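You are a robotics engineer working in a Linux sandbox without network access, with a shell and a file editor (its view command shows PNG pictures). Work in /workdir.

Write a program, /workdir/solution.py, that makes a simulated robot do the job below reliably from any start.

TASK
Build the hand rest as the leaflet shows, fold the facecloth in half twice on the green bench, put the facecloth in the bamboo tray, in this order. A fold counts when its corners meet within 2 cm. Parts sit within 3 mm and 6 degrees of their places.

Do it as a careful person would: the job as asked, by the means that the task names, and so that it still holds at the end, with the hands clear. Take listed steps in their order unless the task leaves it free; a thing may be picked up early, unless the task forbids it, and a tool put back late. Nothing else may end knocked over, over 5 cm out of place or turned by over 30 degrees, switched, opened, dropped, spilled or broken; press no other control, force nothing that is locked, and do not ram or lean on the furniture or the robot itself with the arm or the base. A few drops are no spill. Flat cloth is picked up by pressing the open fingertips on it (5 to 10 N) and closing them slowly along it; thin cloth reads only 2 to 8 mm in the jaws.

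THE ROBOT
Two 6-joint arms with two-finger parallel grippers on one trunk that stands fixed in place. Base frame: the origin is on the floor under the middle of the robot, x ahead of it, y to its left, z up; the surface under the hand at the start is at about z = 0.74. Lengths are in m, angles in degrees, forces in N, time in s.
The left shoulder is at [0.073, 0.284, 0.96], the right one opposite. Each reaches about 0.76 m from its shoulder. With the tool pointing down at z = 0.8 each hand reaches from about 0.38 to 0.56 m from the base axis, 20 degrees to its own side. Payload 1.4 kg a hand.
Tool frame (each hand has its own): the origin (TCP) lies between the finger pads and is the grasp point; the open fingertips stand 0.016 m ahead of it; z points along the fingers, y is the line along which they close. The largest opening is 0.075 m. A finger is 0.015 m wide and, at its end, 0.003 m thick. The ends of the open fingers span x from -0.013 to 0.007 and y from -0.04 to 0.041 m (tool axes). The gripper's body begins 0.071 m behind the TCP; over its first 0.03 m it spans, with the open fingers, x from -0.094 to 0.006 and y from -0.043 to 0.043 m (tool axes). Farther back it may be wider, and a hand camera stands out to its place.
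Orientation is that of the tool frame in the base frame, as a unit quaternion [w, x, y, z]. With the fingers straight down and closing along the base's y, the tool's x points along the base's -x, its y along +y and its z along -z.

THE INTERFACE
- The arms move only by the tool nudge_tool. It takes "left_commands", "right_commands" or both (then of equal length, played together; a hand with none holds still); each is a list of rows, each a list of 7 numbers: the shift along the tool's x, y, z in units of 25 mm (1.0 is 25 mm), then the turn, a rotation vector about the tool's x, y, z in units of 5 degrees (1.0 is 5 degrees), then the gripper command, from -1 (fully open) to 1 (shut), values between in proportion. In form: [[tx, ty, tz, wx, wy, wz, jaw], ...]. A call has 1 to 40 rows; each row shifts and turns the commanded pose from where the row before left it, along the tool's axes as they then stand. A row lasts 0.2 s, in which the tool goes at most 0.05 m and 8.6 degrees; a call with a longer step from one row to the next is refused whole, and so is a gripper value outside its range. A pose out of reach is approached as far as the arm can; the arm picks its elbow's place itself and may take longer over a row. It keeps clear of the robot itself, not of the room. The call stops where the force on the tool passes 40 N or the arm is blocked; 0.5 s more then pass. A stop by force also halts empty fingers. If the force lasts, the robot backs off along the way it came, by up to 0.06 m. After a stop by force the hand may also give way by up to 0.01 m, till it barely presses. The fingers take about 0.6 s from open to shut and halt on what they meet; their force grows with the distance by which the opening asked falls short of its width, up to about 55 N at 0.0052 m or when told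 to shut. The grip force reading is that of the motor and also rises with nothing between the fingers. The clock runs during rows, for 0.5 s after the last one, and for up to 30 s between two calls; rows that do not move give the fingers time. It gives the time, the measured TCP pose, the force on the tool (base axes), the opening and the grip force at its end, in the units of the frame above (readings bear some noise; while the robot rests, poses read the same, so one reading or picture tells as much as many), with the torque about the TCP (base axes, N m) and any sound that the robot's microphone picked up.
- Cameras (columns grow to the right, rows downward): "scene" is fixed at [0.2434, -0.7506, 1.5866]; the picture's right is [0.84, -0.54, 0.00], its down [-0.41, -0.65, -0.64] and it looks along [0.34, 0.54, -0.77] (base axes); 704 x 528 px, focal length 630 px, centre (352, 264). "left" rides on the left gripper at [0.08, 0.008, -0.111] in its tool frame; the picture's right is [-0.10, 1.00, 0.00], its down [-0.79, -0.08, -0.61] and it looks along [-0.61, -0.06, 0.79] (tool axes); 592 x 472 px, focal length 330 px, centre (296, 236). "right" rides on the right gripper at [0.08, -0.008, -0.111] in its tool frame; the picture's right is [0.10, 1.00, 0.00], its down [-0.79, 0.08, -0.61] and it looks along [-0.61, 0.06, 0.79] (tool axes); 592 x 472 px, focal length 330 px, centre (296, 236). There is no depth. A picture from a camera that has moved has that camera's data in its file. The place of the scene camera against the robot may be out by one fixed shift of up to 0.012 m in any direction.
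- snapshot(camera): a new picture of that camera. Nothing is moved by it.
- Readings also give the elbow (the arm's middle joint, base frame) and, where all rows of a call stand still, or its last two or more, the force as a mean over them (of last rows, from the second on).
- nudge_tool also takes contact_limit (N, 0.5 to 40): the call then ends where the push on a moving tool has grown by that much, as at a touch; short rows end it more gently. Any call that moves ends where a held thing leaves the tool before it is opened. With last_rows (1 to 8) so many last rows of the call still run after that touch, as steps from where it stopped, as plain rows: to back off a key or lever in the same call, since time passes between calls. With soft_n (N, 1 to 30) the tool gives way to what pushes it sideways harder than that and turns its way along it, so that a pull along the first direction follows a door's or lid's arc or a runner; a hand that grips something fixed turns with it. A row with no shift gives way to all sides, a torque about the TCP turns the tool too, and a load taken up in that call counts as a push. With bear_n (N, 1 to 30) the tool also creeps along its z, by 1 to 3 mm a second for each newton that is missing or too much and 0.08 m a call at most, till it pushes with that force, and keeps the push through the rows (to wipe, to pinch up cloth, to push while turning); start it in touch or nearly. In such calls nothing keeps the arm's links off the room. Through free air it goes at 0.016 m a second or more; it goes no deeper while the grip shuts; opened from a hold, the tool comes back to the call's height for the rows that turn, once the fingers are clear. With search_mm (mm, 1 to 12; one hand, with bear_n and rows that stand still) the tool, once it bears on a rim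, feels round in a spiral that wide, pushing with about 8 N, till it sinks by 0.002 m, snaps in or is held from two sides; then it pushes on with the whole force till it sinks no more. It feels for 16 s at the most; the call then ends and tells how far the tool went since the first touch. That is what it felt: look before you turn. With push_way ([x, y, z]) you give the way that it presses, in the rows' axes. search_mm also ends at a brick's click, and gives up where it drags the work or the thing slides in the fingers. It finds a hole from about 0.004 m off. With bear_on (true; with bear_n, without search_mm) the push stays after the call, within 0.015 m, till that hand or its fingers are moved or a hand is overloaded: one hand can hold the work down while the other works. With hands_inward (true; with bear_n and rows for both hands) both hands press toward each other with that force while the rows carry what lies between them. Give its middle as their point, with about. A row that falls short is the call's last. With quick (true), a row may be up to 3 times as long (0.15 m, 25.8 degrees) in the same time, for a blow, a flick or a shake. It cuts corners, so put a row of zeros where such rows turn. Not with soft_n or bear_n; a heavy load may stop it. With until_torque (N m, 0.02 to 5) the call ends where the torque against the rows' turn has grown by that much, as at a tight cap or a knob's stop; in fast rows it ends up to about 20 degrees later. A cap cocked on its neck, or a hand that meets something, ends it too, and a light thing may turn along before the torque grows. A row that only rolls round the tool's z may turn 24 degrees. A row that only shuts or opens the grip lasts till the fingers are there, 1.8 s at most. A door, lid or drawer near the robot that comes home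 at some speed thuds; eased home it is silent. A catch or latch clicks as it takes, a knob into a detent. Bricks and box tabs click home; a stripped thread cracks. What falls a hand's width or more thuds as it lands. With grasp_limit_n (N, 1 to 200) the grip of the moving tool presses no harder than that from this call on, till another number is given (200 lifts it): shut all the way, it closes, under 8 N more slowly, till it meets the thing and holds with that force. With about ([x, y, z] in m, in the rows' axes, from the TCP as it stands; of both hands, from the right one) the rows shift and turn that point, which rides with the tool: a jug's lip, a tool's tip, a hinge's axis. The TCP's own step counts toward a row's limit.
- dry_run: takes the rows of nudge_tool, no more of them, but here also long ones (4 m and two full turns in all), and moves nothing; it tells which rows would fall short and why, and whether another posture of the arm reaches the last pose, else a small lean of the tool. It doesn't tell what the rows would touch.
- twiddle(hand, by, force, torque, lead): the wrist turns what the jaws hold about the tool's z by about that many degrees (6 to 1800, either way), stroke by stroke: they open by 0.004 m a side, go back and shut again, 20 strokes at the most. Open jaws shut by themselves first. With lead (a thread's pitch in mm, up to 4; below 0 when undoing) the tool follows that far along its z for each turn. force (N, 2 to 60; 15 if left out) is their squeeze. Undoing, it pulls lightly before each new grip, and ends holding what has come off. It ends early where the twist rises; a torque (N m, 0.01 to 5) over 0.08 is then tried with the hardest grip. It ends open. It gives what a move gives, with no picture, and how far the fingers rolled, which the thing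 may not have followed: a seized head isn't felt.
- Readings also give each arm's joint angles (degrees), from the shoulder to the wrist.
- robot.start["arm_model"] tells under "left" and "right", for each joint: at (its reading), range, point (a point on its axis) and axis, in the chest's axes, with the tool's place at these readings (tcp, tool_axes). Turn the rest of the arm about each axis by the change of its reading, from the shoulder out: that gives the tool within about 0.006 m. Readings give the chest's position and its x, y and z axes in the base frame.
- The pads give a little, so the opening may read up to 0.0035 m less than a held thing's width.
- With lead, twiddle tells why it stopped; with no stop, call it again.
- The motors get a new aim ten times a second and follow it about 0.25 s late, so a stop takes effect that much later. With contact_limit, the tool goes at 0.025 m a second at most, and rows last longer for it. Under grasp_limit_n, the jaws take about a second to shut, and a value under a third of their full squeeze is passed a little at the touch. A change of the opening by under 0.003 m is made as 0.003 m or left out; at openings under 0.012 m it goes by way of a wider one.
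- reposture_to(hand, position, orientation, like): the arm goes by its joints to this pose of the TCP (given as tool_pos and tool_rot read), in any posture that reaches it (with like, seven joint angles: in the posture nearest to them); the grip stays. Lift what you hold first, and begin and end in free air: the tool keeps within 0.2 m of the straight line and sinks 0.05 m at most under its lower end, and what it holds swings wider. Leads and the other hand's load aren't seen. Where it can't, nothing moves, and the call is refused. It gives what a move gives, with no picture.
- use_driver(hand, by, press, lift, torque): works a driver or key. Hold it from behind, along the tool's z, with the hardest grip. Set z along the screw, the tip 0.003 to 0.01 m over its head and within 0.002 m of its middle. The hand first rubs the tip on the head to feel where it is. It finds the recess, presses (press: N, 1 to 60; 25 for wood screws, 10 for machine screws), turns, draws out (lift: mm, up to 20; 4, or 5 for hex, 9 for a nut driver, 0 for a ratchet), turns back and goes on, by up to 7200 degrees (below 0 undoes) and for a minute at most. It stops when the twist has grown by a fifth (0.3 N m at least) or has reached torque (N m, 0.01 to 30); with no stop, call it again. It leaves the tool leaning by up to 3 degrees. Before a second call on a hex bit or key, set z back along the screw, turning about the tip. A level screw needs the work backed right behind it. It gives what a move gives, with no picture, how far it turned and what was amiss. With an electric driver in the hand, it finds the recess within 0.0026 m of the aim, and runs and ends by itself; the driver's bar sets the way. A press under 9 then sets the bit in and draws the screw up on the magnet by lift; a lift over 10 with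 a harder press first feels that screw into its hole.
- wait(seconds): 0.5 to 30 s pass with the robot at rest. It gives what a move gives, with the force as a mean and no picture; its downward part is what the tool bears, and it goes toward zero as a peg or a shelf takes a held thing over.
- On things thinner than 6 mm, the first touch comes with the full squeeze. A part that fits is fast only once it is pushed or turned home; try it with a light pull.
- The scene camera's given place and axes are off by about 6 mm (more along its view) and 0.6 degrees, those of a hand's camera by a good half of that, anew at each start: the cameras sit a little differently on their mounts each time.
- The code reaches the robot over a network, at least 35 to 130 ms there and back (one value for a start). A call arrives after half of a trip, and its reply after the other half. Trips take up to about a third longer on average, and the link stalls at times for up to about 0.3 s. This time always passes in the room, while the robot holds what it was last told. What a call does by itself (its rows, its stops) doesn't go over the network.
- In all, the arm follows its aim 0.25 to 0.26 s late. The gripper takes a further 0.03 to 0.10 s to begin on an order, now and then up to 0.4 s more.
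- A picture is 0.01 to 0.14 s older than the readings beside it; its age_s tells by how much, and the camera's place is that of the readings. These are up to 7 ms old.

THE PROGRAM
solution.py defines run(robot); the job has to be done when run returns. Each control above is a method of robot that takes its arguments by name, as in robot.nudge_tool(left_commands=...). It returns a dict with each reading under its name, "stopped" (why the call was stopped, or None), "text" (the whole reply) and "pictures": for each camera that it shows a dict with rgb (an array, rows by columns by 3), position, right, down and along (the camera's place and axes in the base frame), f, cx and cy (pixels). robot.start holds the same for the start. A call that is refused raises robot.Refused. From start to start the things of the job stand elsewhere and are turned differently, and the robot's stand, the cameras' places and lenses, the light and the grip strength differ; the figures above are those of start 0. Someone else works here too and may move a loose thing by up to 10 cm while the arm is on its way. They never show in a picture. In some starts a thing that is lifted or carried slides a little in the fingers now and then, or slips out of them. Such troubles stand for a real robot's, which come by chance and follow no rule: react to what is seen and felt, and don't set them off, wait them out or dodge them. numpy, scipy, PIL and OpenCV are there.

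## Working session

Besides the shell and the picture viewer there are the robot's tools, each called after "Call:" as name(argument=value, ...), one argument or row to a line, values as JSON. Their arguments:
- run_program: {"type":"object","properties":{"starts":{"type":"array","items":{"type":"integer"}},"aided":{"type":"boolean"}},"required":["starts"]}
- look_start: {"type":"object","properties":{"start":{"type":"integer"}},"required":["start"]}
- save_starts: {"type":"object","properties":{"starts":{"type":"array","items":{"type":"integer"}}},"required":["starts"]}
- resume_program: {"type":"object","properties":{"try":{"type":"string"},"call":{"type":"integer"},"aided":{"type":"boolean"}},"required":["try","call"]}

Start 0 reads:
t: 0.0
left_tool_pos: [0.2717, -0.0195, 0.9829]
left_tool_rot: [-0.001, 0.001, 1.0, -0.003]
left_contact_force: [0.3, 0.0, 0.2]
left_ft_torque: [-0.01, 0.0, 0.01]
left_opening: 0.075
left_finger_force: 0.0
left_joint angles: [51.2, 31.8, 0.0, 63.1, 84.9, 89.7, 51.1]
left_elbow: [0.1601, 0.1759, 1.1839]
right_tool_pos: [0.272, -0.3186, 0.9587]
right_tool_rot: [0.003, -0.003, 1.0, 0.002]
right_contact_force: [0.3, -0.6, 0.2]
right_ft_torque: [0.0, 0.02, -0.01]
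right_opening: 0.075
right_finger_force: 0.0
right_joint angles: [-4.3, -3.4, 0.0, 112.7, 70.4, 89.8, -4.7]
right_elbow: [0.0641, -0.3001, 1.2241]
chest position: [-0.0, -0.0, 0.96]
chest axes: [[1.0, 0.0004, 0.0], [-0.0004, 1.0, 0.0], [0.0, 0.0, 1.0]]
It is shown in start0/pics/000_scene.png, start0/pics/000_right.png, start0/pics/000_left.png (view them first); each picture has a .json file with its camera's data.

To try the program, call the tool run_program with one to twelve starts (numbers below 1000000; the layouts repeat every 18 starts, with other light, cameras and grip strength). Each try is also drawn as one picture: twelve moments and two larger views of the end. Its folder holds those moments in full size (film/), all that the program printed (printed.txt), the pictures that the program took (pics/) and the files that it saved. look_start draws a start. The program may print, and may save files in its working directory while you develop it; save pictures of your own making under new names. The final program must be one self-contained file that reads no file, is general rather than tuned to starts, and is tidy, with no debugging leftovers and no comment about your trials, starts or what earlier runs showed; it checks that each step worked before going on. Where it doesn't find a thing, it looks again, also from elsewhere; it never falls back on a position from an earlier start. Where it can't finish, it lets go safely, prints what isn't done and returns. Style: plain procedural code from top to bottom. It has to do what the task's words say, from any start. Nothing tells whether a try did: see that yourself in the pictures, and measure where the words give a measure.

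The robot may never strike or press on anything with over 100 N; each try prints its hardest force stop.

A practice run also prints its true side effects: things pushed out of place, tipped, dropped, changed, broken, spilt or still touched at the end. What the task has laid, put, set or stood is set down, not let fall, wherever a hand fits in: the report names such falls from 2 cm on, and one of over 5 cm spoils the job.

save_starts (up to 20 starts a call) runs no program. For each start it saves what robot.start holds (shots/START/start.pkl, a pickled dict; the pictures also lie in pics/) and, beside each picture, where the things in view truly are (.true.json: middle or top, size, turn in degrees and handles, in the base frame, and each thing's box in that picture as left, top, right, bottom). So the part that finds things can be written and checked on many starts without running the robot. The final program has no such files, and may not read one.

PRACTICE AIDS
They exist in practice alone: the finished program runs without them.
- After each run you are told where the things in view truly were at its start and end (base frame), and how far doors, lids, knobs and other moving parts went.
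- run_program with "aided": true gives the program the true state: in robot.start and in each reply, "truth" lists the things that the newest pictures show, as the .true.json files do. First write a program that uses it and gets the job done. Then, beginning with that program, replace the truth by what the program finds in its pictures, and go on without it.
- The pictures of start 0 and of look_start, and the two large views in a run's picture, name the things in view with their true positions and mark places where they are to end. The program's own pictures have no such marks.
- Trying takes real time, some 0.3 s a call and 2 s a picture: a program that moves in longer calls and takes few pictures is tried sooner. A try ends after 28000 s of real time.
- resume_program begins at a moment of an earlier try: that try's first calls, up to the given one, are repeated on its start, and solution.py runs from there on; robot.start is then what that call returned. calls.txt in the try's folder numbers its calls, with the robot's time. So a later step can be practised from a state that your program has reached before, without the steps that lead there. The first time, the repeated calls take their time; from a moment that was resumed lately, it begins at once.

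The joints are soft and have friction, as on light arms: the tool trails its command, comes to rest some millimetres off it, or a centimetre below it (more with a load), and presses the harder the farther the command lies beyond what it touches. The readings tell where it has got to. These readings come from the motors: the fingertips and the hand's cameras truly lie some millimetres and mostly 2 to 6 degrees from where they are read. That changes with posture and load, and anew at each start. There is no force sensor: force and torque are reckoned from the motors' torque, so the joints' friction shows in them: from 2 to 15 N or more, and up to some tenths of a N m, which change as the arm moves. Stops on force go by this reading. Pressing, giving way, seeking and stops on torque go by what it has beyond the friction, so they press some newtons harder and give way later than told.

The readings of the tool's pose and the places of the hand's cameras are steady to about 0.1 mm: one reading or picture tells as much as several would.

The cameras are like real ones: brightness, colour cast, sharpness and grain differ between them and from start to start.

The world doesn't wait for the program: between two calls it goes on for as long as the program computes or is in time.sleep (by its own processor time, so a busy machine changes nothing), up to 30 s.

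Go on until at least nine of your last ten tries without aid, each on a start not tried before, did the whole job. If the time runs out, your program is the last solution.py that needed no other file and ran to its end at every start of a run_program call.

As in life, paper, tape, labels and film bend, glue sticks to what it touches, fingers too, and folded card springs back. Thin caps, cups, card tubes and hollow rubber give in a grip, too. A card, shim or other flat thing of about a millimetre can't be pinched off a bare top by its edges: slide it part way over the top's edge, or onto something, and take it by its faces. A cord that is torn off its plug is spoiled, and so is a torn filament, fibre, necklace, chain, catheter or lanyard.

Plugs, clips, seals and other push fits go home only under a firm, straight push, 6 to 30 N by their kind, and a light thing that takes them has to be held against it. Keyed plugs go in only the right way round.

```bash
cd /workdir; ls -laR . | head -50; cat start0/pics/*.json; nproc; free -g; python3 --version
```

```text
.:
total 16
drwxr-xr-x  4 agent agent 4096 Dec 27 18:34 .
drwxr-xr-x 22 root  root  4096 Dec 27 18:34 ..
drwxr-xr-x  2 agent agent 4096 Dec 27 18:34 pics
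drwxr-xr-x  3 agent agent 4096 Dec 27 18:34 start0

./pics:
total 8
drwxr-xr-x 2 agent agent 4096 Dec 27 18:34 .
drwxr-xr-x 4 agent agent 4096 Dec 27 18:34 ..

./start0:
total 12
drwxr-xr-x 3 agent agent 4096 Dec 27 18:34 .
drwxr-xr-x 4 agent agent 4096 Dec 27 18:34 ..
drwxr-xr-x 2 agent agent 4096 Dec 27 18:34 pics

./start0/pics:
total 1252
drwxr-xr-x 2 agent agent   4096 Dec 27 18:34 .
drwxr-xr-x 3 agent agent   4096 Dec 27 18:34 ..
-rw-r--r-- 1 agent agent    199 Jan  1  1970 000_left.json
-rw-r--r-- 1 agent agent 324669 Jan  1  1970 000_left.png
-rw-r--r-- 1 agent agent    196 Jan  1  1970 000_right.json
-rw-r--r-- 1 agent agent 397680 Jan  1  1970 000_right.png
-rw-r--r-- 1 agent agent    198 Jan  1  1970 000_scene.json
-rw-r--r-- 1 agent agent 528984 Jan  1  1970 000_scene.png
{"position": [0.1917, -0.0107, 1.0941], "right": [0.0998, 0.995, -0.0056], "down": [0.787, -0.0754, 0.6123], "along": [0.6088, -0.0654, -0.7906], "f": 330.4, "cx": 296.0, "cy": 236.0, "age_s": 0.028}{"position": [0.1919, -0.328, 1.0692], "right": [-0.1041, 0.9945, 0.0039], "down": [0.782, 0.0794, 0.6182], "along": [0.6146, 0.0674, -0.786], "f": 330.4, "cx": 296.0, "cy": 236.0, "age_s": 0.031}{"position": [0.2434, -0.7506, 1.5866], "right": [0.8449, -0.535, 0.0], "down": [-0.4131, -0.6524, -0.6354], "along": [0.3399, 0.5368, -0.7722], "f": 630.1, "cx": 352.0, "cy": 264.0, "age_s": 0.079}2
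               total        used        free      shared  buff/cache   available
Mem:               3           0           3           0           0           3
Swap:              0           0           0
Python 3.13.15
```

View /workdir/start0/pics/000_scene.png

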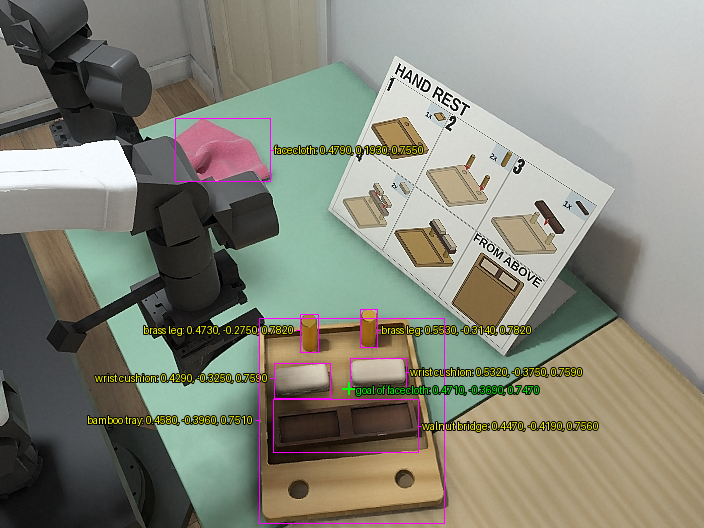

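View /workdir/start0/pics/000_right.png

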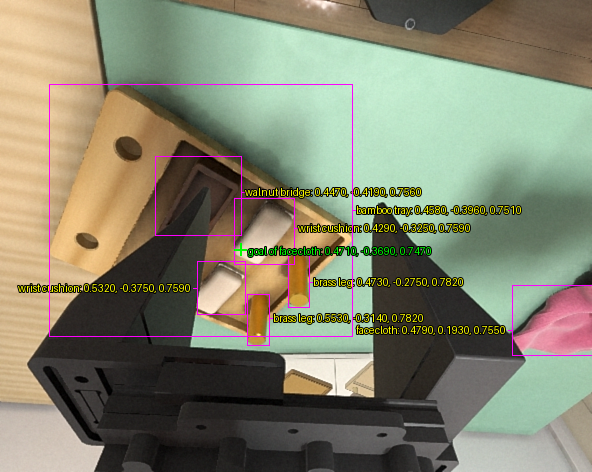

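View /workdir/start0/pics/000_left.png

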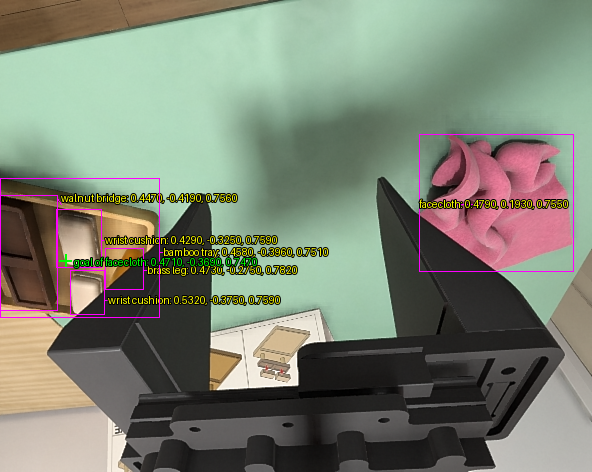

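Call:
save_starts(
  starts=[0,1,2,3,4,5,6,7,8,9,10,11,12,13,14,15,16,17],
)

```text
shots/0: start.pkl, pics/000_scene.true.json, pics/000_right.true.json, pics/000_left.true.json
shots/1: start.pkl, pics/000_scene.true.json, pics/000_right.true.json, pics/000_left.true.json
shots/2: start.pkl, pics/000_scene.true.json, pics/000_right.true.json, pics/000_left.true.json
shots/3: start.pkl, pics/000_scene.true.json, pics/000_right.true.json, pics/000_left.true.json
shots/4: start.pkl, pics/000_scene.true.json, pics/000_right.true.json, pics/000_left.true.json
shots/5: start.pkl, pics/000_scene.true.json, pics/000_right.true.json, pics/000_left.true.json
shots/6: start.pkl, pics/000_scene.true.json, pics/000_right.true.json, pics/000_left.true.json
shots/7: start.pkl, pics/000_scene.true.json, pics/000_right.true.json, pics/000_left.true.json
shots/8: start.pkl, pics/000_scene.true.json, pics/000_right.true.json, pics/000_left.true.json
shots/9: start.pkl, pics/000_scene.true.json, pics/000_right.true.json, pics/000_left.true.json
shots/10: start.pkl, pics/000_scene.true.json, pics/000_right.true.json, pics/000_left.true.json
shots/11: start.pkl, pics/000_scene.true.json, pics/000_right.true.json, pics/000_left.true.json
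shots/12: start.pkl, pics/000_scene.true.json, pics/000_right.true.json, pics/000_left.true.json
shots/13: start.pkl, pics/000_scene.true.json, pics/000_right.true.json, pics/000_left.true.json
shots/14: start.pkl, pics/000_scene.true.json, pics/000_right.true.json, pics/000_left.true.json
shots/15: start.pkl, pics/000_scene.true.json, pics/000_right.true.json, pics/000_left.true.json
shots/16: start.pkl, pics/000_scene.true.json, pics/000_right.true.json, pics/000_left.true.json
shots/17: start.pkl, pics/000_scene.true.json, pics/000_right.true.json, pics/000_left.true.json
```

```bash
cd /workdir; ls -R . | head -60; pip list 2>/dev/null
```

```text
.:
pics
shots
start0

./pics:

./shots:
0
1
10
11
12
13
14
15
16
17
2
3
4
5
6
7
8
9

./shots/0:
pics
start.pkl

./shots/0/pics:
000_left.json
000_left.png
000_left.true.json
000_right.json
000_right.png
000_right.true.json
000_scene.json
000_scene.png
000_scene.true.json

./shots/1:
pics
start.pkl

./shots/1/pics:
000_left.json
000_left.png
000_left.true.json
000_right.json
000_right.png
000_right.true.json
000_scene.json
000_scene.png
000_scene.true.json

./shots/10:
pics
start.pkl
```

```bash
cd /workdir; cat shots/0/pics/000_scene.true.json; echo; cat shots/1/pics/000_scene.true.json; python3 -c "
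import pickle
d=pickle.load(open('shots/0/start.pkl','rb'))
for k,v in d.items():
    if k=='pictures':
        for c,p in v.items(): print(c,{a:(b.shape if a=='rgb' else b) for a,b in p.items()})
    else: print(k,v)
import scipy,cv2,numpy,PIL
print(scipy.__version__,cv2.__version__,numpy.__version__,PIL.__version__)
"; python3 -c "import matplotlib" ; python3 -c "import mujoco"; python3 -c "import torch"; python3 -c "import skimage"; python3 -c "import sklearn"; which gcc g++ cc; python3 -c "import numba"
python3 -c "
from PIL import Image
for k in range(3):
    M=Image.new('RGB',(704*3,528*2))
    for i in range(6):
        M.paste(Image.open(f'shots/{k*6+i}/pics/000_scene.png'),((i%3)*704,(i//3)*528))
    M.save(f'pics/m{k}.png')
"
```

```text
{"time_s": 0.0, "things": [{"name": "walnut bridge", "centre": [0.447, -0.419, 0.756], "size": [0.198, 0.05, 0.019], "yaw": 155.0, "tilt": 0, "foot_top_z": [0.747, 0.766], "box": [273, 399, 418, 452]}, {"name": "brass leg", "centre": [0.553, -0.314, 0.782], "size": [0.024, 0.024, 0.07], "yaw": -26.0, "tilt": 0, "foot_top_z": [0.747, 0.817], "box": [360, 309, 377, 347]}, {"name": "brass leg", "centre": [0.473, -0.275, 0.782], "size": [0.024, 0.024, 0.07], "yaw": -26.0, "tilt": 0, "foot_top_z": [0.747, 0.817], "box": [300, 314, 318, 352]}, {"name": "wrist cushion", "centre": [0.532, -0.375, 0.759], "size": [0.08, 0.038, 0.024], "yaw": 152.0, "tilt": 0, "foot_top_z": [0.747, 0.771], "box": [350, 358, 406, 389]}, {"name": "wrist cushion", "centre": [0.429, -0.325, 0.759], "size": [0.08, 0.038, 0.024], "yaw": 156.0, "tilt": 0, "foot_top_z": [0.747, 0.771], "box": [274, 363, 330, 398]}, {"name": "facecloth", "centre": [0.479, 0.193, 0.755], "corners": [[0.363, 0.136, 0.752], [0.599, 0.103, 0.743], [0.561, 0.338, 0.746], [0.401, 0.26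, 0.754]], "top_z": 0.794, "own_corners": [[0.428, 0.248, 0.743], [0.363, 0.136, 0.752], [0.596, 0.139, 0.743], [0.561, 0.338, 0.746]], "lies_open": 0.48, "box": [175, 118, 270, 181]}, {"name": "green bench", "top": [0.578, -0.053, 0.74], "size": [0.847, 0.695], "yaw": -90.0}, {"name": "bamboo tray", "top": [0.471, -0.369, 0.747], "size": [0.216, 0.206], "yaw": 154.0}, {"name": "bamboo tray", "centre": [0.458, -0.396, 0.751], "size": [0.235, 0.286, 0.022], "yaw": 154.0, "tilt": 0, "foot_top_z": [0.74, 0.762], "box": [259, 318, 444, 523]}]}
{"time_s": 0.0, "things": [{"name": "walnut bridge", "centre": [0.42, -0.159, 0.756], "size": [0.198, 0.05, 0.019], "yaw": 22.0, "tilt": 0, "foot_top_z": [0.747, 0.766], "box": [318, 176, 424, 198]}, {"name": "brass leg", "centre": [0.424, -0.308, 0.782], "size": [0.024, 0.024, 0.07], "yaw": -159.0, "tilt": 0, "foot_top_z": [0.747, 0.817], "box": [402, 133, 415, 166]}, {"name": "brass leg", "centre": [0.508, -0.276, 0.782], "size": [0.024, 0.024, 0.07], "yaw": -159.0, "tilt": 0, "foot_top_z": [0.747, 0.817], "box": [358, 131, 370, 164]}, {"name": "wrist cushion", "centre": [0.394, -0.251, 0.759], "size": [0.08, 0.038, 0.024], "yaw": 19.0, "tilt": 0, "foot_top_z": [0.747, 0.771], "box": [386, 165, 424, 181]}, {"name": "wrist cushion", "centre": [0.501, -0.21, 0.759], "size": [0.08, 0.038, 0.024], "yaw": 23.0, "tilt": 0, "foot_top_z": [0.747, 0.771], "box": [328, 162, 371, 178]}, {"name": "facecloth", "centre": [0.492, 0.267, 0.756], "corners": [[0.378, 0.243, 0.75], [0.488, 0.187, 0.747], [0.617, 0.186, 0.751], [0.546, 0.401, 0.745]], "top_z": 0.795, "own_corners": [[0.464, 0.291, 0.743], [0.378, 0.243, 0.75], [0.595, 0.233, 0.743], [0.546, 0.401, 0.745]], "lies_open": 0.43, "box": [69, 234, 257, 321]}, {"name": "green bench", "top": [0.527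, 0.047, 0.74], "size": [0.847, 0.695], "yaw": -90.0}, {"name": "bamboo tray", "top": [0.44, -0.211, 0.747], "size": [0.216, 0.206], "yaw": 21.0}, {"name": "bamboo tray", "centre": [0.429, -0.182, 0.751], "size": [0.235, 0.286, 0.022], "yaw": 21.0, "tilt": 0, "foot_top_z": [0.74, 0.762], "box": [296, 153, 427, 226]}]}stopped None
text t: 0.0
left_tool_pos: [0.2717, -0.0195, 0.9829]
left_tool_rot: [-0.001, 0.001, 1.0, -0.003]
left_contact_force: [0.3, 0.0, 0.2]
left_ft_torque: [-0.01, 0.0, 0.01]
left_opening: 0.075
left_finger_force: 0.0
left_joint angles: [51.2, 31.8, 0.0, 63.1, 84.9, 89.7, 51.1]
left_elbow: [0.1601, 0.1759, 1.1839]
right_tool_pos: [0.272, -0.3186, 0.9587]
right_tool_rot: [0.003, -0.003, 1.0, 0.002]
right_contact_force: [0.3, -0.6, 0.2]
right_ft_torque: [0.0, 0.02, -0.01]
right_opening: 0.075
right_finger_force: 0.0
right_joint angles: [-4.3, -3.4, 0.0, 112.7, 70.4, 89.8, -4.7]
right_elbow: [0.0641, -0.3001, 1.2241]
chest position: [-0.0, -0.0, 0.96]
chest axes: [[1.0, 0.0004, 0.0], [-0.0004, 1.0, 0.0], [0.0, 0.0, 1.0]]
t 0.0
left_tool_pos [0.2717, -0.0195, 0.9829]
left_tool_rot [-0.001, 0.001, 1.0, -0.003]
left_contact_force [0.3, 0.0, 0.2]
left_ft_torque [-0.01, 0.0, 0.01]
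left_opening 0.075
left_finger_force 0.0
left_joint angles [51.2, 31.8, 0.0, 63.1, 84.9, 89.7, 51.1]
left_elbow [0.1601, 0.1759, 1.1839]
right_tool_pos [0.272, -0.3186, 0.9587]
right_tool_rot [0.003, -0.003, 1.0, 0.002]
right_contact_force [0.3, -0.6, 0.2]
right_ft_torque [0.0, 0.02, -0.01]
right_opening 0.075
right_finger_force 0.0
right_joint angles [-4.3, -3.4, 0.0, 112.7, 70.4, 89.8, -4.7]
right_elbow [0.0641, -0.3001, 1.2241]
chest position [-0.0, -0.0, 0.96]
chest axes [[1.0, 0.0004, 0.0], [-0.0004, 1.0, 0.0], [0.0, 0.0, 1.0]]
scene {'position': array([ 0.2434, -0.7506,  1.5866]), 'right': array([ 0.8449, -0.535 ,  0.    ]), 'down': array([-0.4131, -0.6524, -0.6354]), 'along': array([ 0.3399,  0.5368, -0.7722]), 'f': 630.1, 'cx': 352.0, 'cy': 264.0, 'age_s': 0.079, 'rgb': (528, 704, 3)}
right {'position': array([ 0.1919, -0.328 ,  1.0692]), 'right': array([-0.1041,  0.9945,  0.0039]), 'down': array([0.782 , 0.0794, 0.6182]), 'along': array([ 0.6146,  0.0674, -0.786 ]), 'f': 330.4, 'cx': 296.0, 'cy': 236.0, 'age_s': 0.031, 'rgb': (472, 592, 3)}
left {'position': array([ 0.1917, -0.0107,  1.0941]), 'right': array([ 0.0998,  0.995 , -0.0056]), 'down': array([ 0.787 , -0.0754,  0.6123]), 'along': array([ 0.6088, -0.0654, -0.7906]), 'f': 330.4, 'cx': 296.0, 'cy': 236.0, 'age_s': 0.028, 'rgb': (472, 592, 3)}
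arm_model {'left': {'at': [51.22, 31.78, 0.0, 63.13, 84.88, 89.66, 51.09], 'range': [[-148.0, 173.0], [-88.0, 118.0], [0.0, 0.0], [2.0, 175.0], [-88.0, 88.0], [2.0, 178.0], [-118.0, 118.0]], 'point': [[0.06, 0.3, -0.0409], [0.0725, 0.2844, 0.0], [0.0725, 0.2844, 0.0], [0.1596, 0.176, 0.2244], [0.3157, -0.0183, 0.2633], [0.3407, -0.0493, 0.1894], [0.3158, -0.0187, 0.154]], 'axis': [[0.0, 0.0, -1.0], [0.7795, 0.6264, 0.0], [0.0, 0.0, 0.0], [0.7795, 0.6264, 0.0], [0.7795, 0.6264, 0.0], [0.6264, -0.7795, 0.0038], [0.0022, 0.0066, 1.0]], 'slides': [False, False, False, False, False, False, False], 'tcp': [0.2715, -0.0195, 0.0231], 'tool_axes': [[-1.0, 0.0022, 0.0022], [0.0022, 1.0, -0.0066], [-0.0022, -0.0066, -1.0]]}, 'right': {'at': [-4.32, -3.43, 0.0, 112.7, 70.43, 89.77, -4.7], 'range': [[-148.0, 173.0], [-88.0, 118.0], [0.0, 0.0], [2.0, 175.0], [-88.0, 88.0], [2.0, 178.0], [-118.0, 118.0]], 'point': [[0.06, -0.3, -0.0409], [0.0799, -0.3015, 0.0], [0.0799, -0.3015, 0.0], [0.0642, -0.3003, 0.2635], [0.3146, -0.3192, 0.2393], [0.3543, -0.3222, 0.1655], [0.3151, -0.3191, 0.13]], 'axis': [[0.0, 0.0, 1.0], [0.0753, 0.9972, 0.0], [0.0, 0.0, 0.0], [0.0753, 0.9972, 0.0], [0.0753, 0.9972, 0.0], [-0.9972, 0.0753, -0.0051], [0.0053, 0.0037, -1.0]], 'slides': [False, False, False, False, False, False, False], 'tcp': [0.2718, -0.3189, -0.0012], 'tool_axes': [[-1.0, -0.0066, -0.0054], [-0.0066, 1.0, 0.0037], [0.0053, 0.0037, -1.0]]}}
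1.16.1 4.12.0 2.3.5 12.3.0Traceback (most recent call last):
  File "<string>", line 1, in <module>
    import matplotlib
ModuleNotFoundError: No module named 'matplotlib'
Traceback (most recent call last):
  File "<string>", line 1, in <module>
    import torch
ModuleNotFoundError: No module named 'torch'
Traceback (most recent call last):
  File "<string>", line 1, in <module>
    import skimage
ModuleNotFoundError: No module named 'skimage'
Traceback (most recent call last):
  File "<string>", line 1, in <module>
    import sklearn
ModuleNotFoundError: No module named 'sklearn'
which: no gcc in (/usr/local/sbin:/usr/local/bin:/usr/sbin:/usr/bin:/sbin:/bin)
which: no g++ in (/usr/local/sbin:/usr/local/bin:/usr/sbin:/usr/bin:/sbin:/bin)
which: no cc in (/usr/local/sbin:/usr/local/bin:/usr/sbin:/usr/bin:/sbin:/bin)
Traceback (most recent call last):
  File "<string>", line 1, in <module>
    import numba
ModuleNotFoundError: No module named 'numba'
```

View /workdir/pics/m0.png

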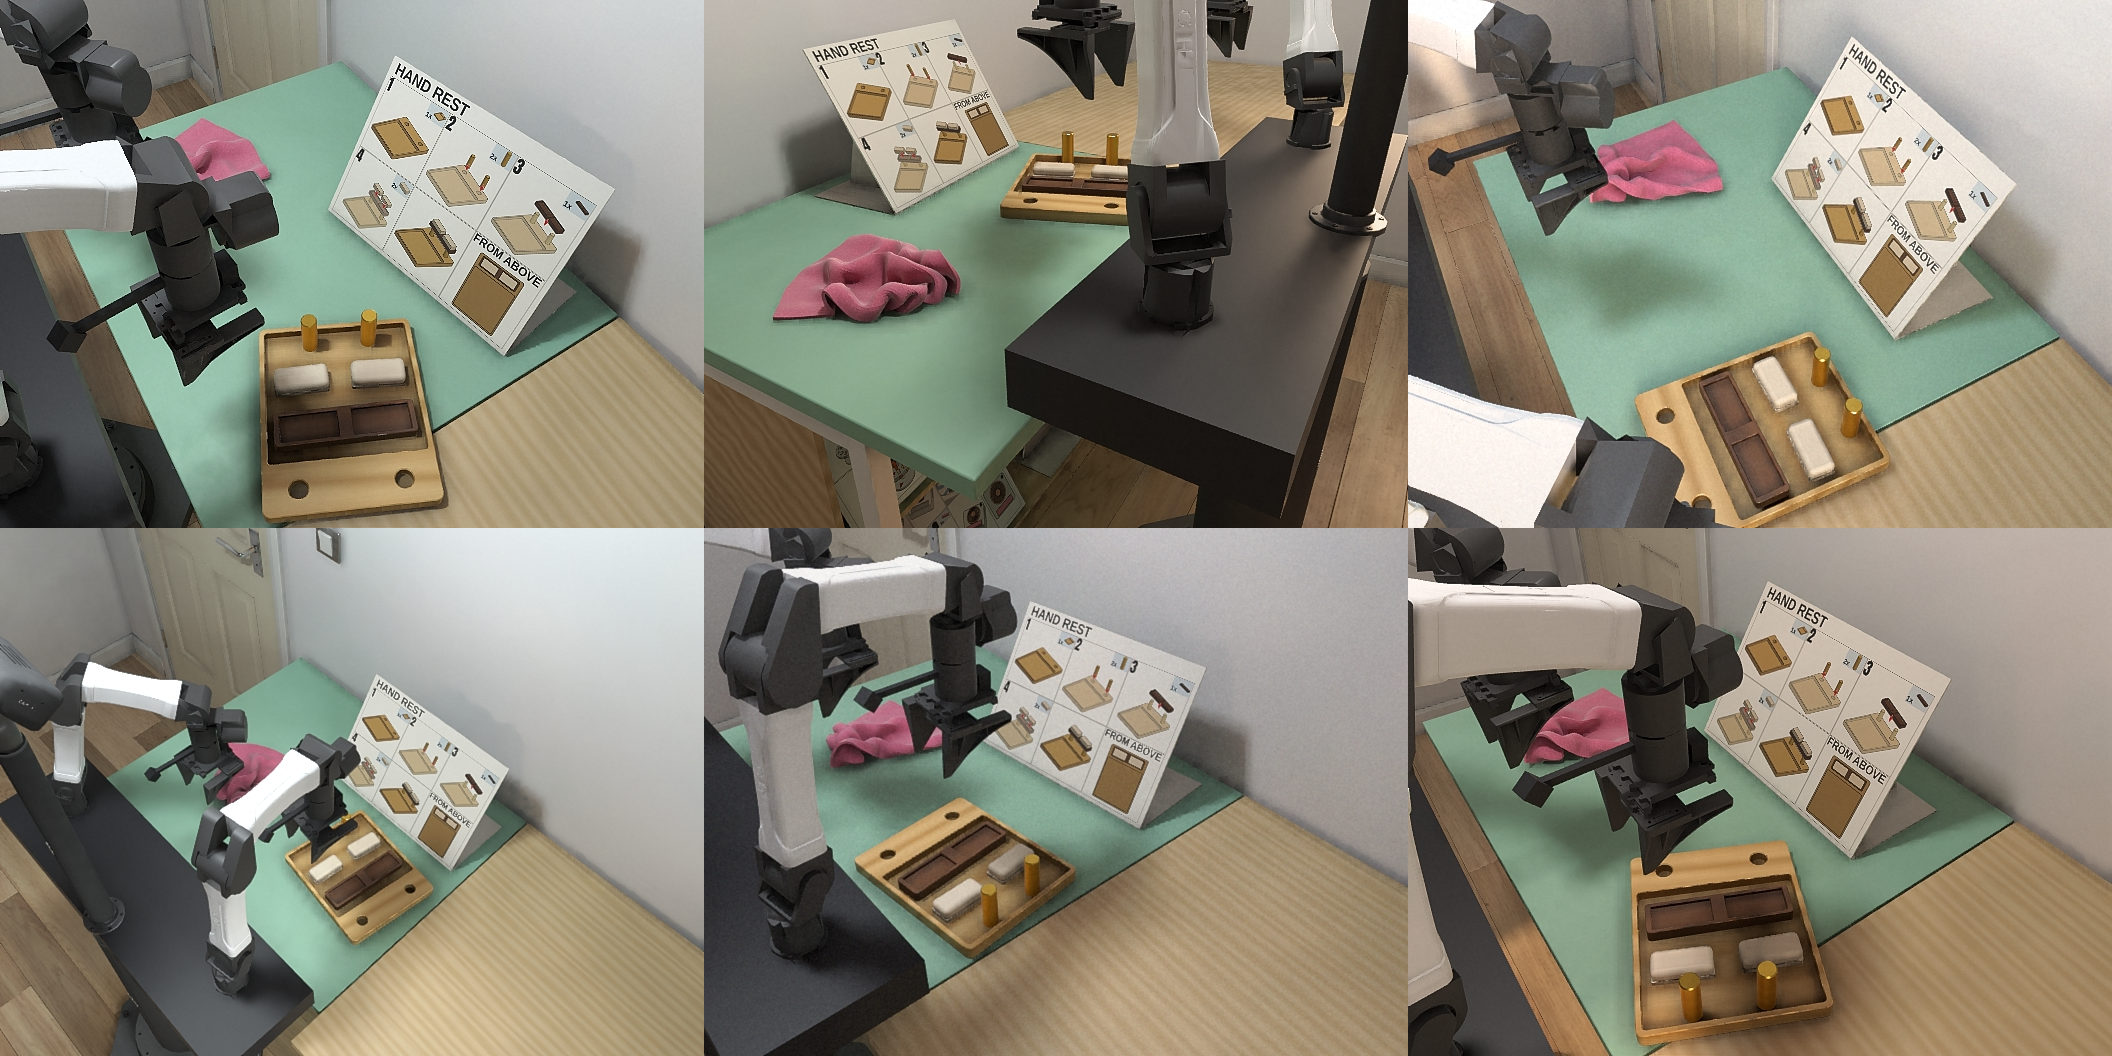

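View /workdir/pics/m1.png

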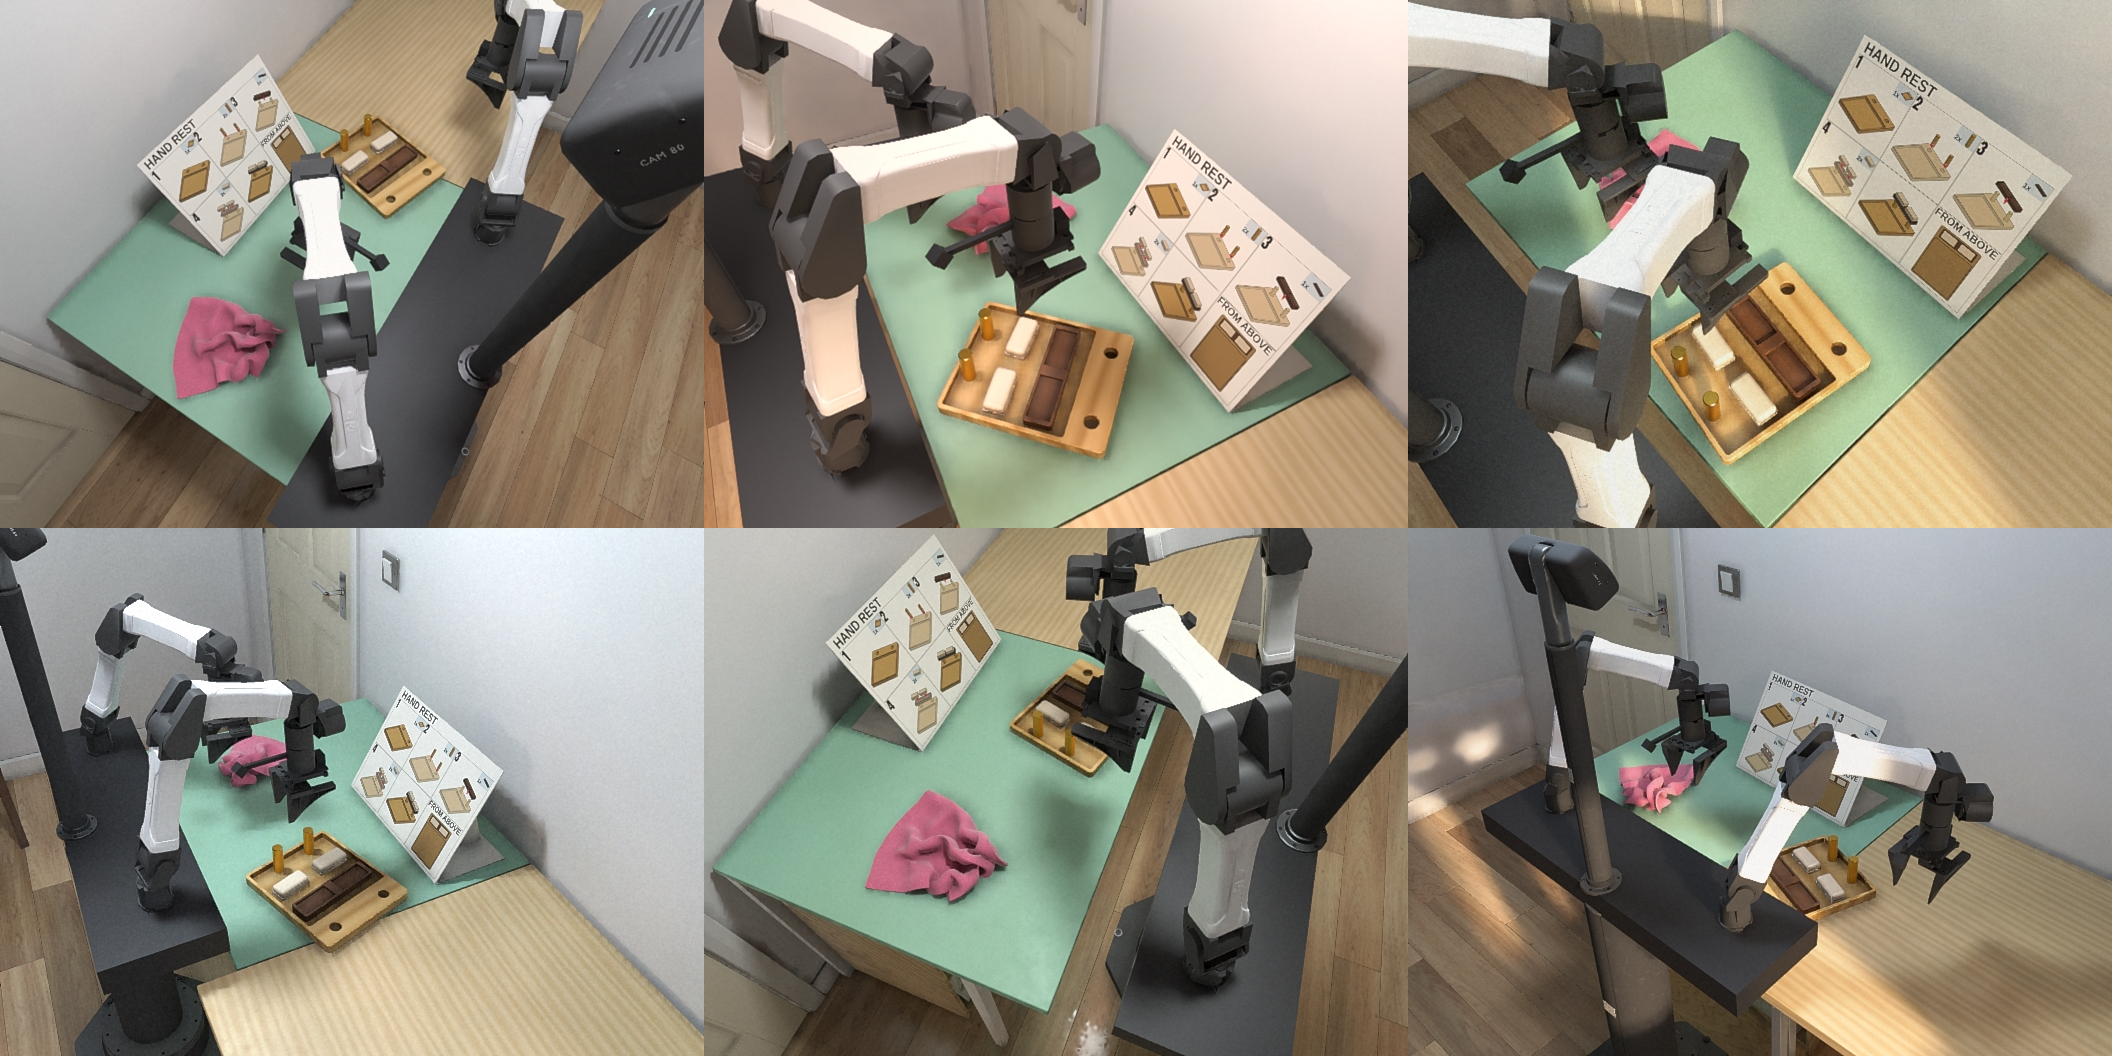

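View /workdir/pics/m2.png

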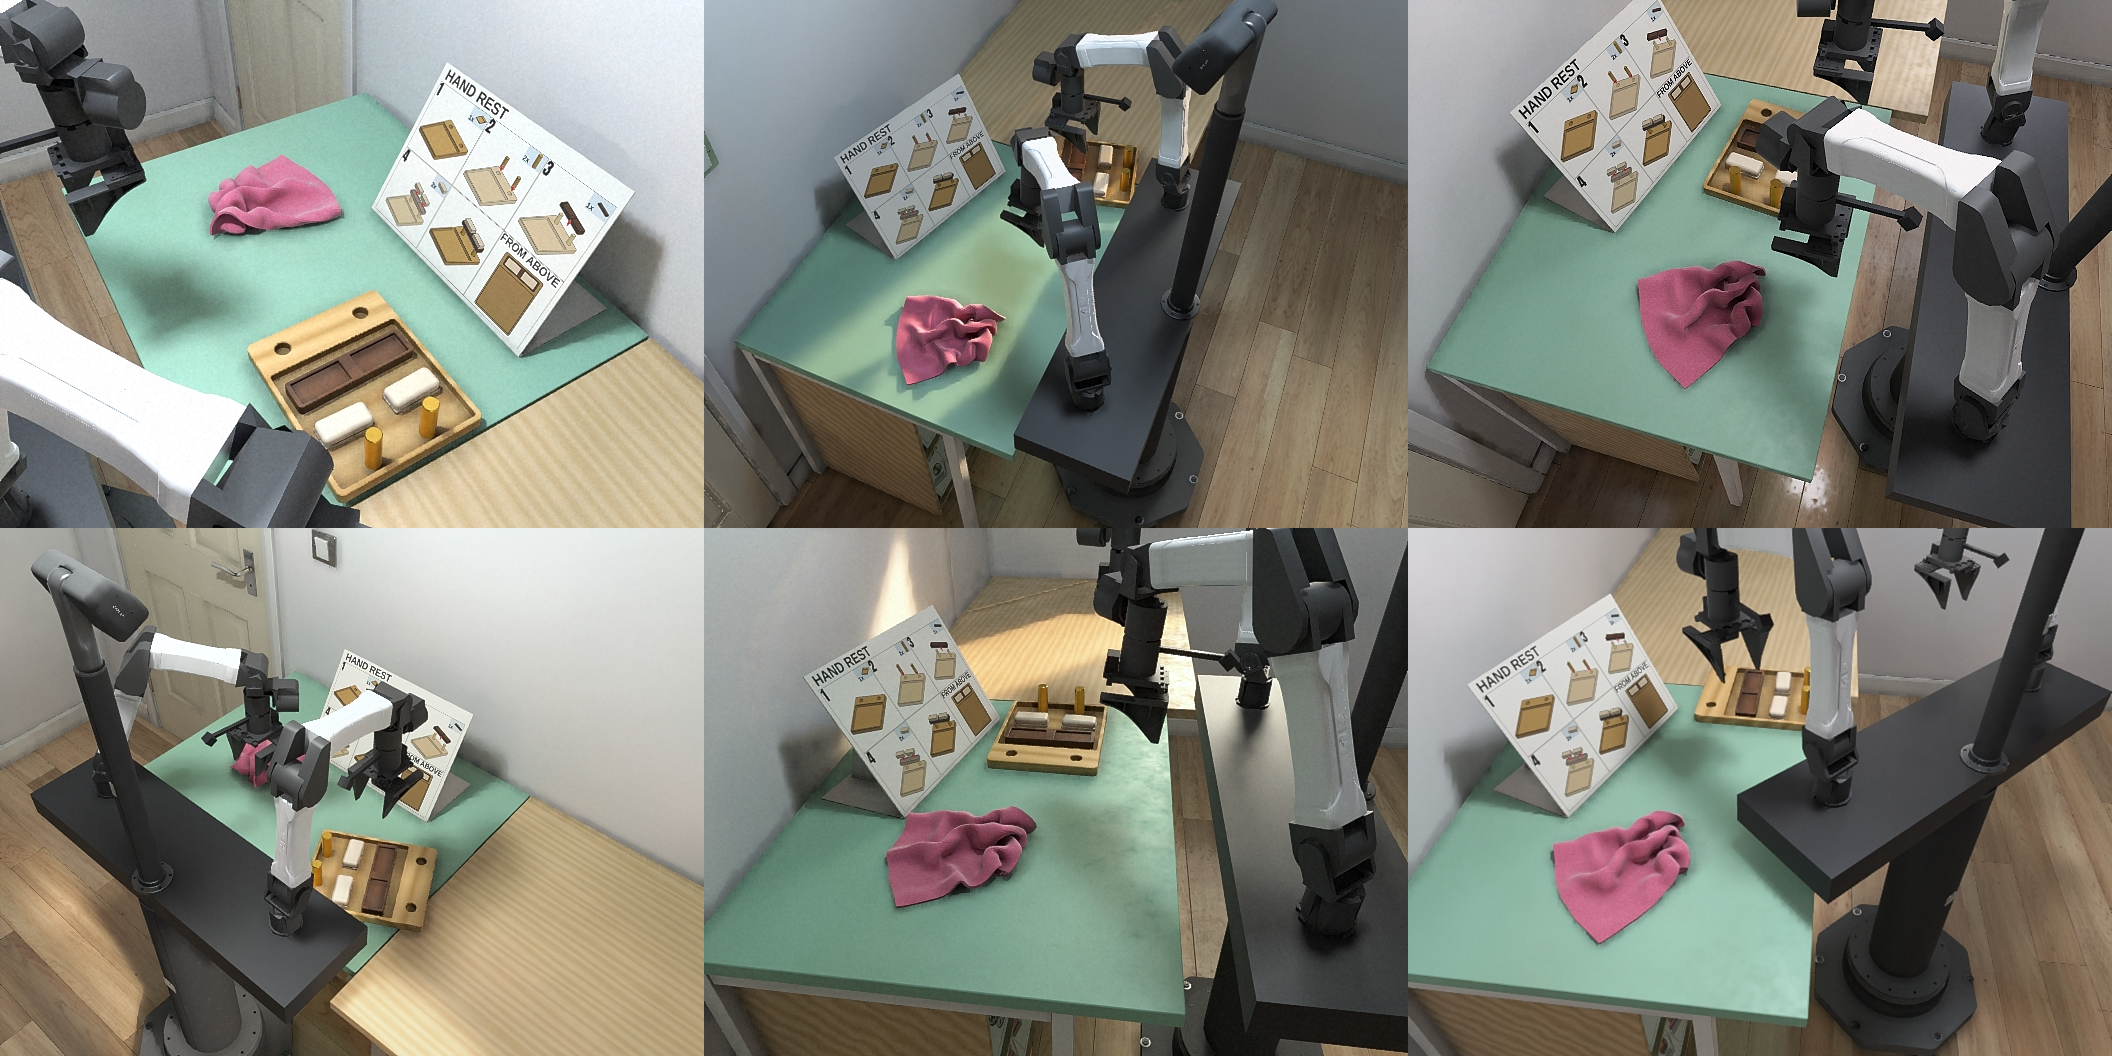

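```bash
cd /workdir; python3 -c "
import cv2,numpy as np
im=cv2.imread('shots/8/pics/000_scene.png')
src=np.float32([[456,35],[663,177],[551,317],[385,178]])
dst=np.float32([[0,0],[1400,0],[1400,1000],[0,1000]])
H=cv2.getPerspectiveTransform(src,dst)
cv2.imwrite('pics/leaf.png',cv2.warpPerspective(im,H,(1400,1000),flags=cv2.INTER_CUBIC))
import json,pickle
for s in range(18):
    T={}
    for c in ['scene','left','right']:
        for t in json.load(open(f'shots/{s}/pics/000_{c}.true.json'))['things']:
            T[(t['name'],str(t.get('centre',t.get('top'))))]=t
    d=pickle.load(open(f'shots/{s}/start.pkl','rb'))
    print('==',s,'L',d['left_tool_pos'],'R',d['right_tool_pos'],'chest',d['chest position'],'cam',d['pictures']['scene']['position'],d['pictures']['scene']['f'],d['pictures']['left']['f'],d['pictures']['left']['rgb'].shape)
    for k,t in T.items():
        if t['name']=='facecloth': print('  cloth',t['centre'],t['own_corners'],t['lies_open'])
        elif t['name']=='green bench' or (t['name']=='bamboo tray' and 'centre' in t): print('  ',t['name'],k[1],t['size'],t['yaw'])
"
```

```text
== 0 L [0.2717, -0.0195, 0.9829] R [0.272, -0.3186, 0.9587] chest [-0.0, -0.0, 0.96] cam [ 0.2434 -0.7506  1.5866] 630.1 330.4 (472, 592, 3)
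  cloth [0.479, 0.193, 0.755] [[0.428, 0.248, 0.743], [0.363, 0.136, 0.752], [0.596, 0.139, 0.743], [0.561, 0.338, 0.746]] 0.48
   green bench [0.578, -0.053, 0.74] [0.847, 0.695] -90.0
   bamboo tray [0.458, -0.396, 0.751] [0.235, 0.286, 0.022] 154.0
== 1 L [0.2684, 0.0572, 1.0043] R [0.2833, -0.5708, 0.959] chest [-0.0001, 0.0, 0.9599] cam [-0.0876  0.7916  1.1808] 627.9 330.4 (472, 592, 3)
  cloth [0.492, 0.267, 0.756] [[0.464, 0.291, 0.743], [0.378, 0.243, 0.75], [0.595, 0.233, 0.743], [0.546, 0.401, 0.745]] 0.43
   green bench [0.527, 0.047, 0.74] [0.847, 0.695] -90.0
   bamboo tray [0.429, -0.182, 0.751] [0.235, 0.286, 0.022] 21.0
== 2 L [0.324, 0.0875, 0.9583] R [0.2315, -0.4999, 0.9916] chest [-0.0, -0.0, 0.96] cam [ 0.2622 -0.6951  1.6293] 698.8 330.4 (472, 592, 3)
  cloth [0.556, 0.329, 0.754] [[0.496, 0.405, 0.743], [0.434, 0.289, 0.753], [0.672, 0.252, 0.743], [0.67, 0.454, 0.746]] 0.51
   green bench [0.627, 0.097, 0.74] [0.847, 0.695] -90.0
   bamboo tray [0.486, -0.264, 0.751] [0.235, 0.286, 0.022] 86.0
== 3 L [0.266, 0.0616, 0.9592] R [0.3083, -0.2484, 1.0277] chest [-0.0002, 0.0, 0.9599] cam [-0.1903 -0.8953  2.2407] 725.3 330.4 (472, 592, 3)
  cloth [0.455, 0.152, 0.756] [[0.399, 0.205, 0.743], [0.347, 0.086, 0.753], [0.584, 0.103, 0.743], [0.496, 0.302, 0.746]] 0.45
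   green bench [0.527, -0.003, 0.74] [0.847, 0.695] -90.0
   bamboo tray [0.463, -0.252, 0.751] [0.235, 0.286, 0.022] 172.0
== 4 L [0.2699, 0.0324, 0.9937] R [0.3146, -0.2408, 1.0001] chest [0.0, -0.0, 0.96] cam [-0.1104 -0.9964  1.5715] 725.3 330.4 (472, 592, 3)
  cloth [0.444, 0.223, 0.755] [[0.404, 0.282, 0.743], [0.324, 0.183, 0.752], [0.549, 0.159, 0.743], [0.55, 0.353, 0.746]] 0.48
   green bench [0.527, 0.047, 0.74] [0.847, 0.695] -90.0
   bamboo tray [0.356, -0.226, 0.751] [0.235, 0.286, 0.022] 7.0
== 5 L [0.2686, 0.0448, 0.9593] R [0.3211, -0.2289, 0.9588] chest [-0.0001, -0.0, 0.9599] cam [ 0.1373 -0.7012  1.4508] 634.6 330.4 (472, 592, 3)
  cloth [0.455, 0.301, 0.755] [[0.412, 0.362, 0.743], [0.335, 0.263, 0.753], [0.56, 0.239, 0.743], [0.562, 0.43, 0.746]] 0.49
   green bench [0.577, 0.097, 0.74] [0.847, 0.695] -90.0
   bamboo tray [0.417, -0.247, 0.751] [0.235, 0.286, 0.022] -26.0
== 6 L [0.2733, -0.0108, 0.96] R [0.1863, -0.6268, 0.9595] chest [-0.0002, -0.0001, 0.96] cam [0.062  0.3258 1.7386] 436.8 330.4 (472, 592, 3)
  cloth [0.457, 0.2, 0.755] [[0.395, 0.234, 0.743], [0.362, 0.113, 0.755], [0.58, 0.188, 0.743], [0.479, 0.362, 0.746]] 0.48
   green bench [0.527, -0.053, 0.74] [0.847, 0.695] -90.0
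   bamboo tray [0.415, -0.438, 0.751] [0.235, 0.286, 0.022] 72.0
== 7 L [0.2686, 0.0453, 0.9595] R [0.3463, -0.2384, 0.9924] chest [0.0, 0.0001, 0.9599] cam [ 0.1624 -0.7492  1.6398] 583.2 330.4 (472, 592, 3)
  cloth [0.491, 0.147, 0.755] [[0.393, 0.202, 0.743], [0.39, 0.068, 0.754], [0.618, 0.127, 0.743], [0.521, 0.304, 0.745]] 0.5
   green bench [0.528, -0.053, 0.74] [0.847, 0.695] -90.0
   bamboo tray [0.384, -0.246, 0.751] [0.235, 0.286, 0.022] -133.0
== 8 L [0.3171, 0.1045, 0.9592] R [0.3024, -0.1416, 0.9587] chest [-0.0003, -0.0, 0.9599] cam [ 0.0835 -0.5126  1.7284] 639.8 330.4 (472, 592, 3)
  cloth [0.488, 0.209, 0.756] [[0.442, 0.292, 0.743], [0.362, 0.186, 0.757], [0.592, 0.112, 0.743], [0.598, 0.328, 0.746]] 0.47
   green bench [0.577, 0.047, 0.74] [0.847, 0.695] -90.0
   bamboo tray [0.393, -0.184, 0.751] [0.235, 0.286, 0.022] -97.0
== 9 L [0.272, 0.0186, 0.9601] R [0.3543, -0.253, 0.9584] chest [0.0001, 0.0001, 0.9601] cam [-0.0275 -1.3921  1.8899] 725.3 330.4 (472, 592, 3)
  cloth [0.443, 0.22, 0.755] [[0.371, 0.255, 0.743], [0.347, 0.139, 0.753], [0.578, 0.213, 0.743], [0.466, 0.386, 0.745]] 0.47
   green bench [0.528, -0.003, 0.74] [0.847, 0.695] -90.0
   bamboo tray [0.418, -0.31, 0.751] [0.235, 0.286, 0.022] -163.0
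== 10 L [0.2665, 0.057, 1.0126] R [0.3446, -0.1947, 0.959] chest [-0.0001, 0.0002, 0.9598] cam [0.183  0.5949 1.6696] 519.2 330.4 (472, 592, 3)
  cloth [0.57, 0.23, 0.756] [[0.535, 0.302, 0.743], [0.443, 0.211, 0.754], [0.668, 0.152, 0.743], [0.678, 0.354, 0.745]] 0.48
   green bench [0.627, -0.003, 0.74] [0.847, 0.695] -90.0
   bamboo tray [0.442, -0.221, 0.751] [0.235, 0.286, 0.022] 165.0
== 11 L [0.2658, 0.0608, 0.9589] R [0.2744, -0.5778, 0.9597] chest [0.0, -0.0001, 0.9601] cam [-0.7019 -1.0521  1.9103] 725.3 330.4 (472, 592, 3)
  cloth [0.372, 0.307, 0.755] [[0.302, 0.332, 0.743], [0.298, 0.205, 0.752], [0.494, 0.32, 0.743], [0.371, 0.47, 0.746]] 0.48
   green bench [0.477, 0.147, 0.74] [0.847, 0.695] -90.0
   bamboo tray [0.327, -0.253, 0.751] [0.235, 0.286, 0.022] 68.0
== 12 L [0.271, 0.0269, 0.9848] R [0.2477, -0.5998, 0.9598] chest [-0.0001, -0.0, 0.9599] cam [ 0.2162 -0.7953  1.5971] 684.1 330.4 (472, 592, 3)
  cloth [0.592, 0.169, 0.756] [[0.55, 0.234, 0.743], [0.471, 0.131, 0.751], [0.702, 0.104, 0.743], [0.695, 0.296, 0.746]] 0.48
   green bench [0.627, -0.003, 0.74] [0.847, 0.695] -90.0
== 13 L [0.2745, -0.0, 0.9595] R [0.3046, -0.3269, 0.9584] chest [-0.0, -0.0001, 0.96] cam [-0.1496  0.9962  2.1881] 725.3 330.4 (472, 592, 3)
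  cloth [0.428, 0.211, 0.756] [[0.361, 0.252, 0.743], [0.33, 0.128, 0.755], [0.55, 0.196, 0.743], [0.456, 0.372, 0.746]] 0.48
   green bench [0.528, -0.003, 0.74] [0.847, 0.695] -90.0
   bamboo tray [0.345, -0.42, 0.751] [0.235, 0.286, 0.022] -76.0
== 14 L [0.3142, 0.1166, 0.9592] R [0.3349, -0.2118, 0.9953] chest [-0.0, -0.0, 0.96] cam [0.3109 0.5874 1.6987] 545.2 330.4 (472, 592, 3)
  cloth [0.527, 0.176, 0.755] [[0.461, 0.195, 0.743], [0.442, 0.087, 0.752], [0.649, 0.195, 0.743], [0.519, 0.343, 0.745]] 0.48
   green bench [0.628, -0.003, 0.74] [0.847, 0.695] -90.0
   bamboo tray [0.497, -0.207, 0.751] [0.235, 0.286, 0.022] 174.0
== 15 L [0.2716, 0.0262, 0.9598] R [0.3225, -0.3052, 1.0104] chest [-0.0002, -0.0002, 0.9602] cam [-0.5163 -0.9791  2.096 ] 725.3 330.4 (472, 592, 3)
  cloth [0.472, 0.189, 0.756] [[0.416, 0.235, 0.743], [0.364, 0.121, 0.757], [0.588, 0.155, 0.743], [0.527, 0.345, 0.746]] 0.46
   green bench [0.477, -0.003, 0.74] [0.847, 0.695] -90.0
   bamboo tray [0.33, -0.3, 0.751] [0.235, 0.286, 0.022] -152.0
== 16 L [0.2742, 0.0096, 0.959] R [0.3056, -0.3708, 1.0008] chest [-0.0, -0.0, 0.9599] cam [0.3264 0.8255 1.393 ] 569.0 330.4 (472, 592, 3)
  cloth [0.58, 0.101, 0.755] [[0.522, 0.155, 0.743], [0.469, 0.034, 0.752], [0.7, 0.062, 0.743], [0.654, 0.25, 0.746]] 0.48
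   green bench [0.577, -0.053, 0.74] [0.847, 0.695] -90.0
   bamboo tray [0.487, -0.305, 0.751] [0.235, 0.286, 0.022] -1.0
== 17 L [0.3044, 0.3162, 1.0039] R [0.3162, -0.3475, 0.9554] chest [-0.0001, 0.0, 0.9601] cam [-0.453   0.8729  1.5569] 580.5 330.4 (472, 592, 3)
  cloth [0.235, 0.62, 0.755] [[0.165, 0.575, 0.743], [0.246, 0.496, 0.753], [0.314, 0.724, 0.743], [0.114, 0.746, 0.745]] 0.5
   green bench [0.375, 0.512, 0.74] [0.847, 0.695] -45.0
   bamboo tray [0.512, 0.098, 0.751] [0.235, 0.286, 0.022] -46.0
```

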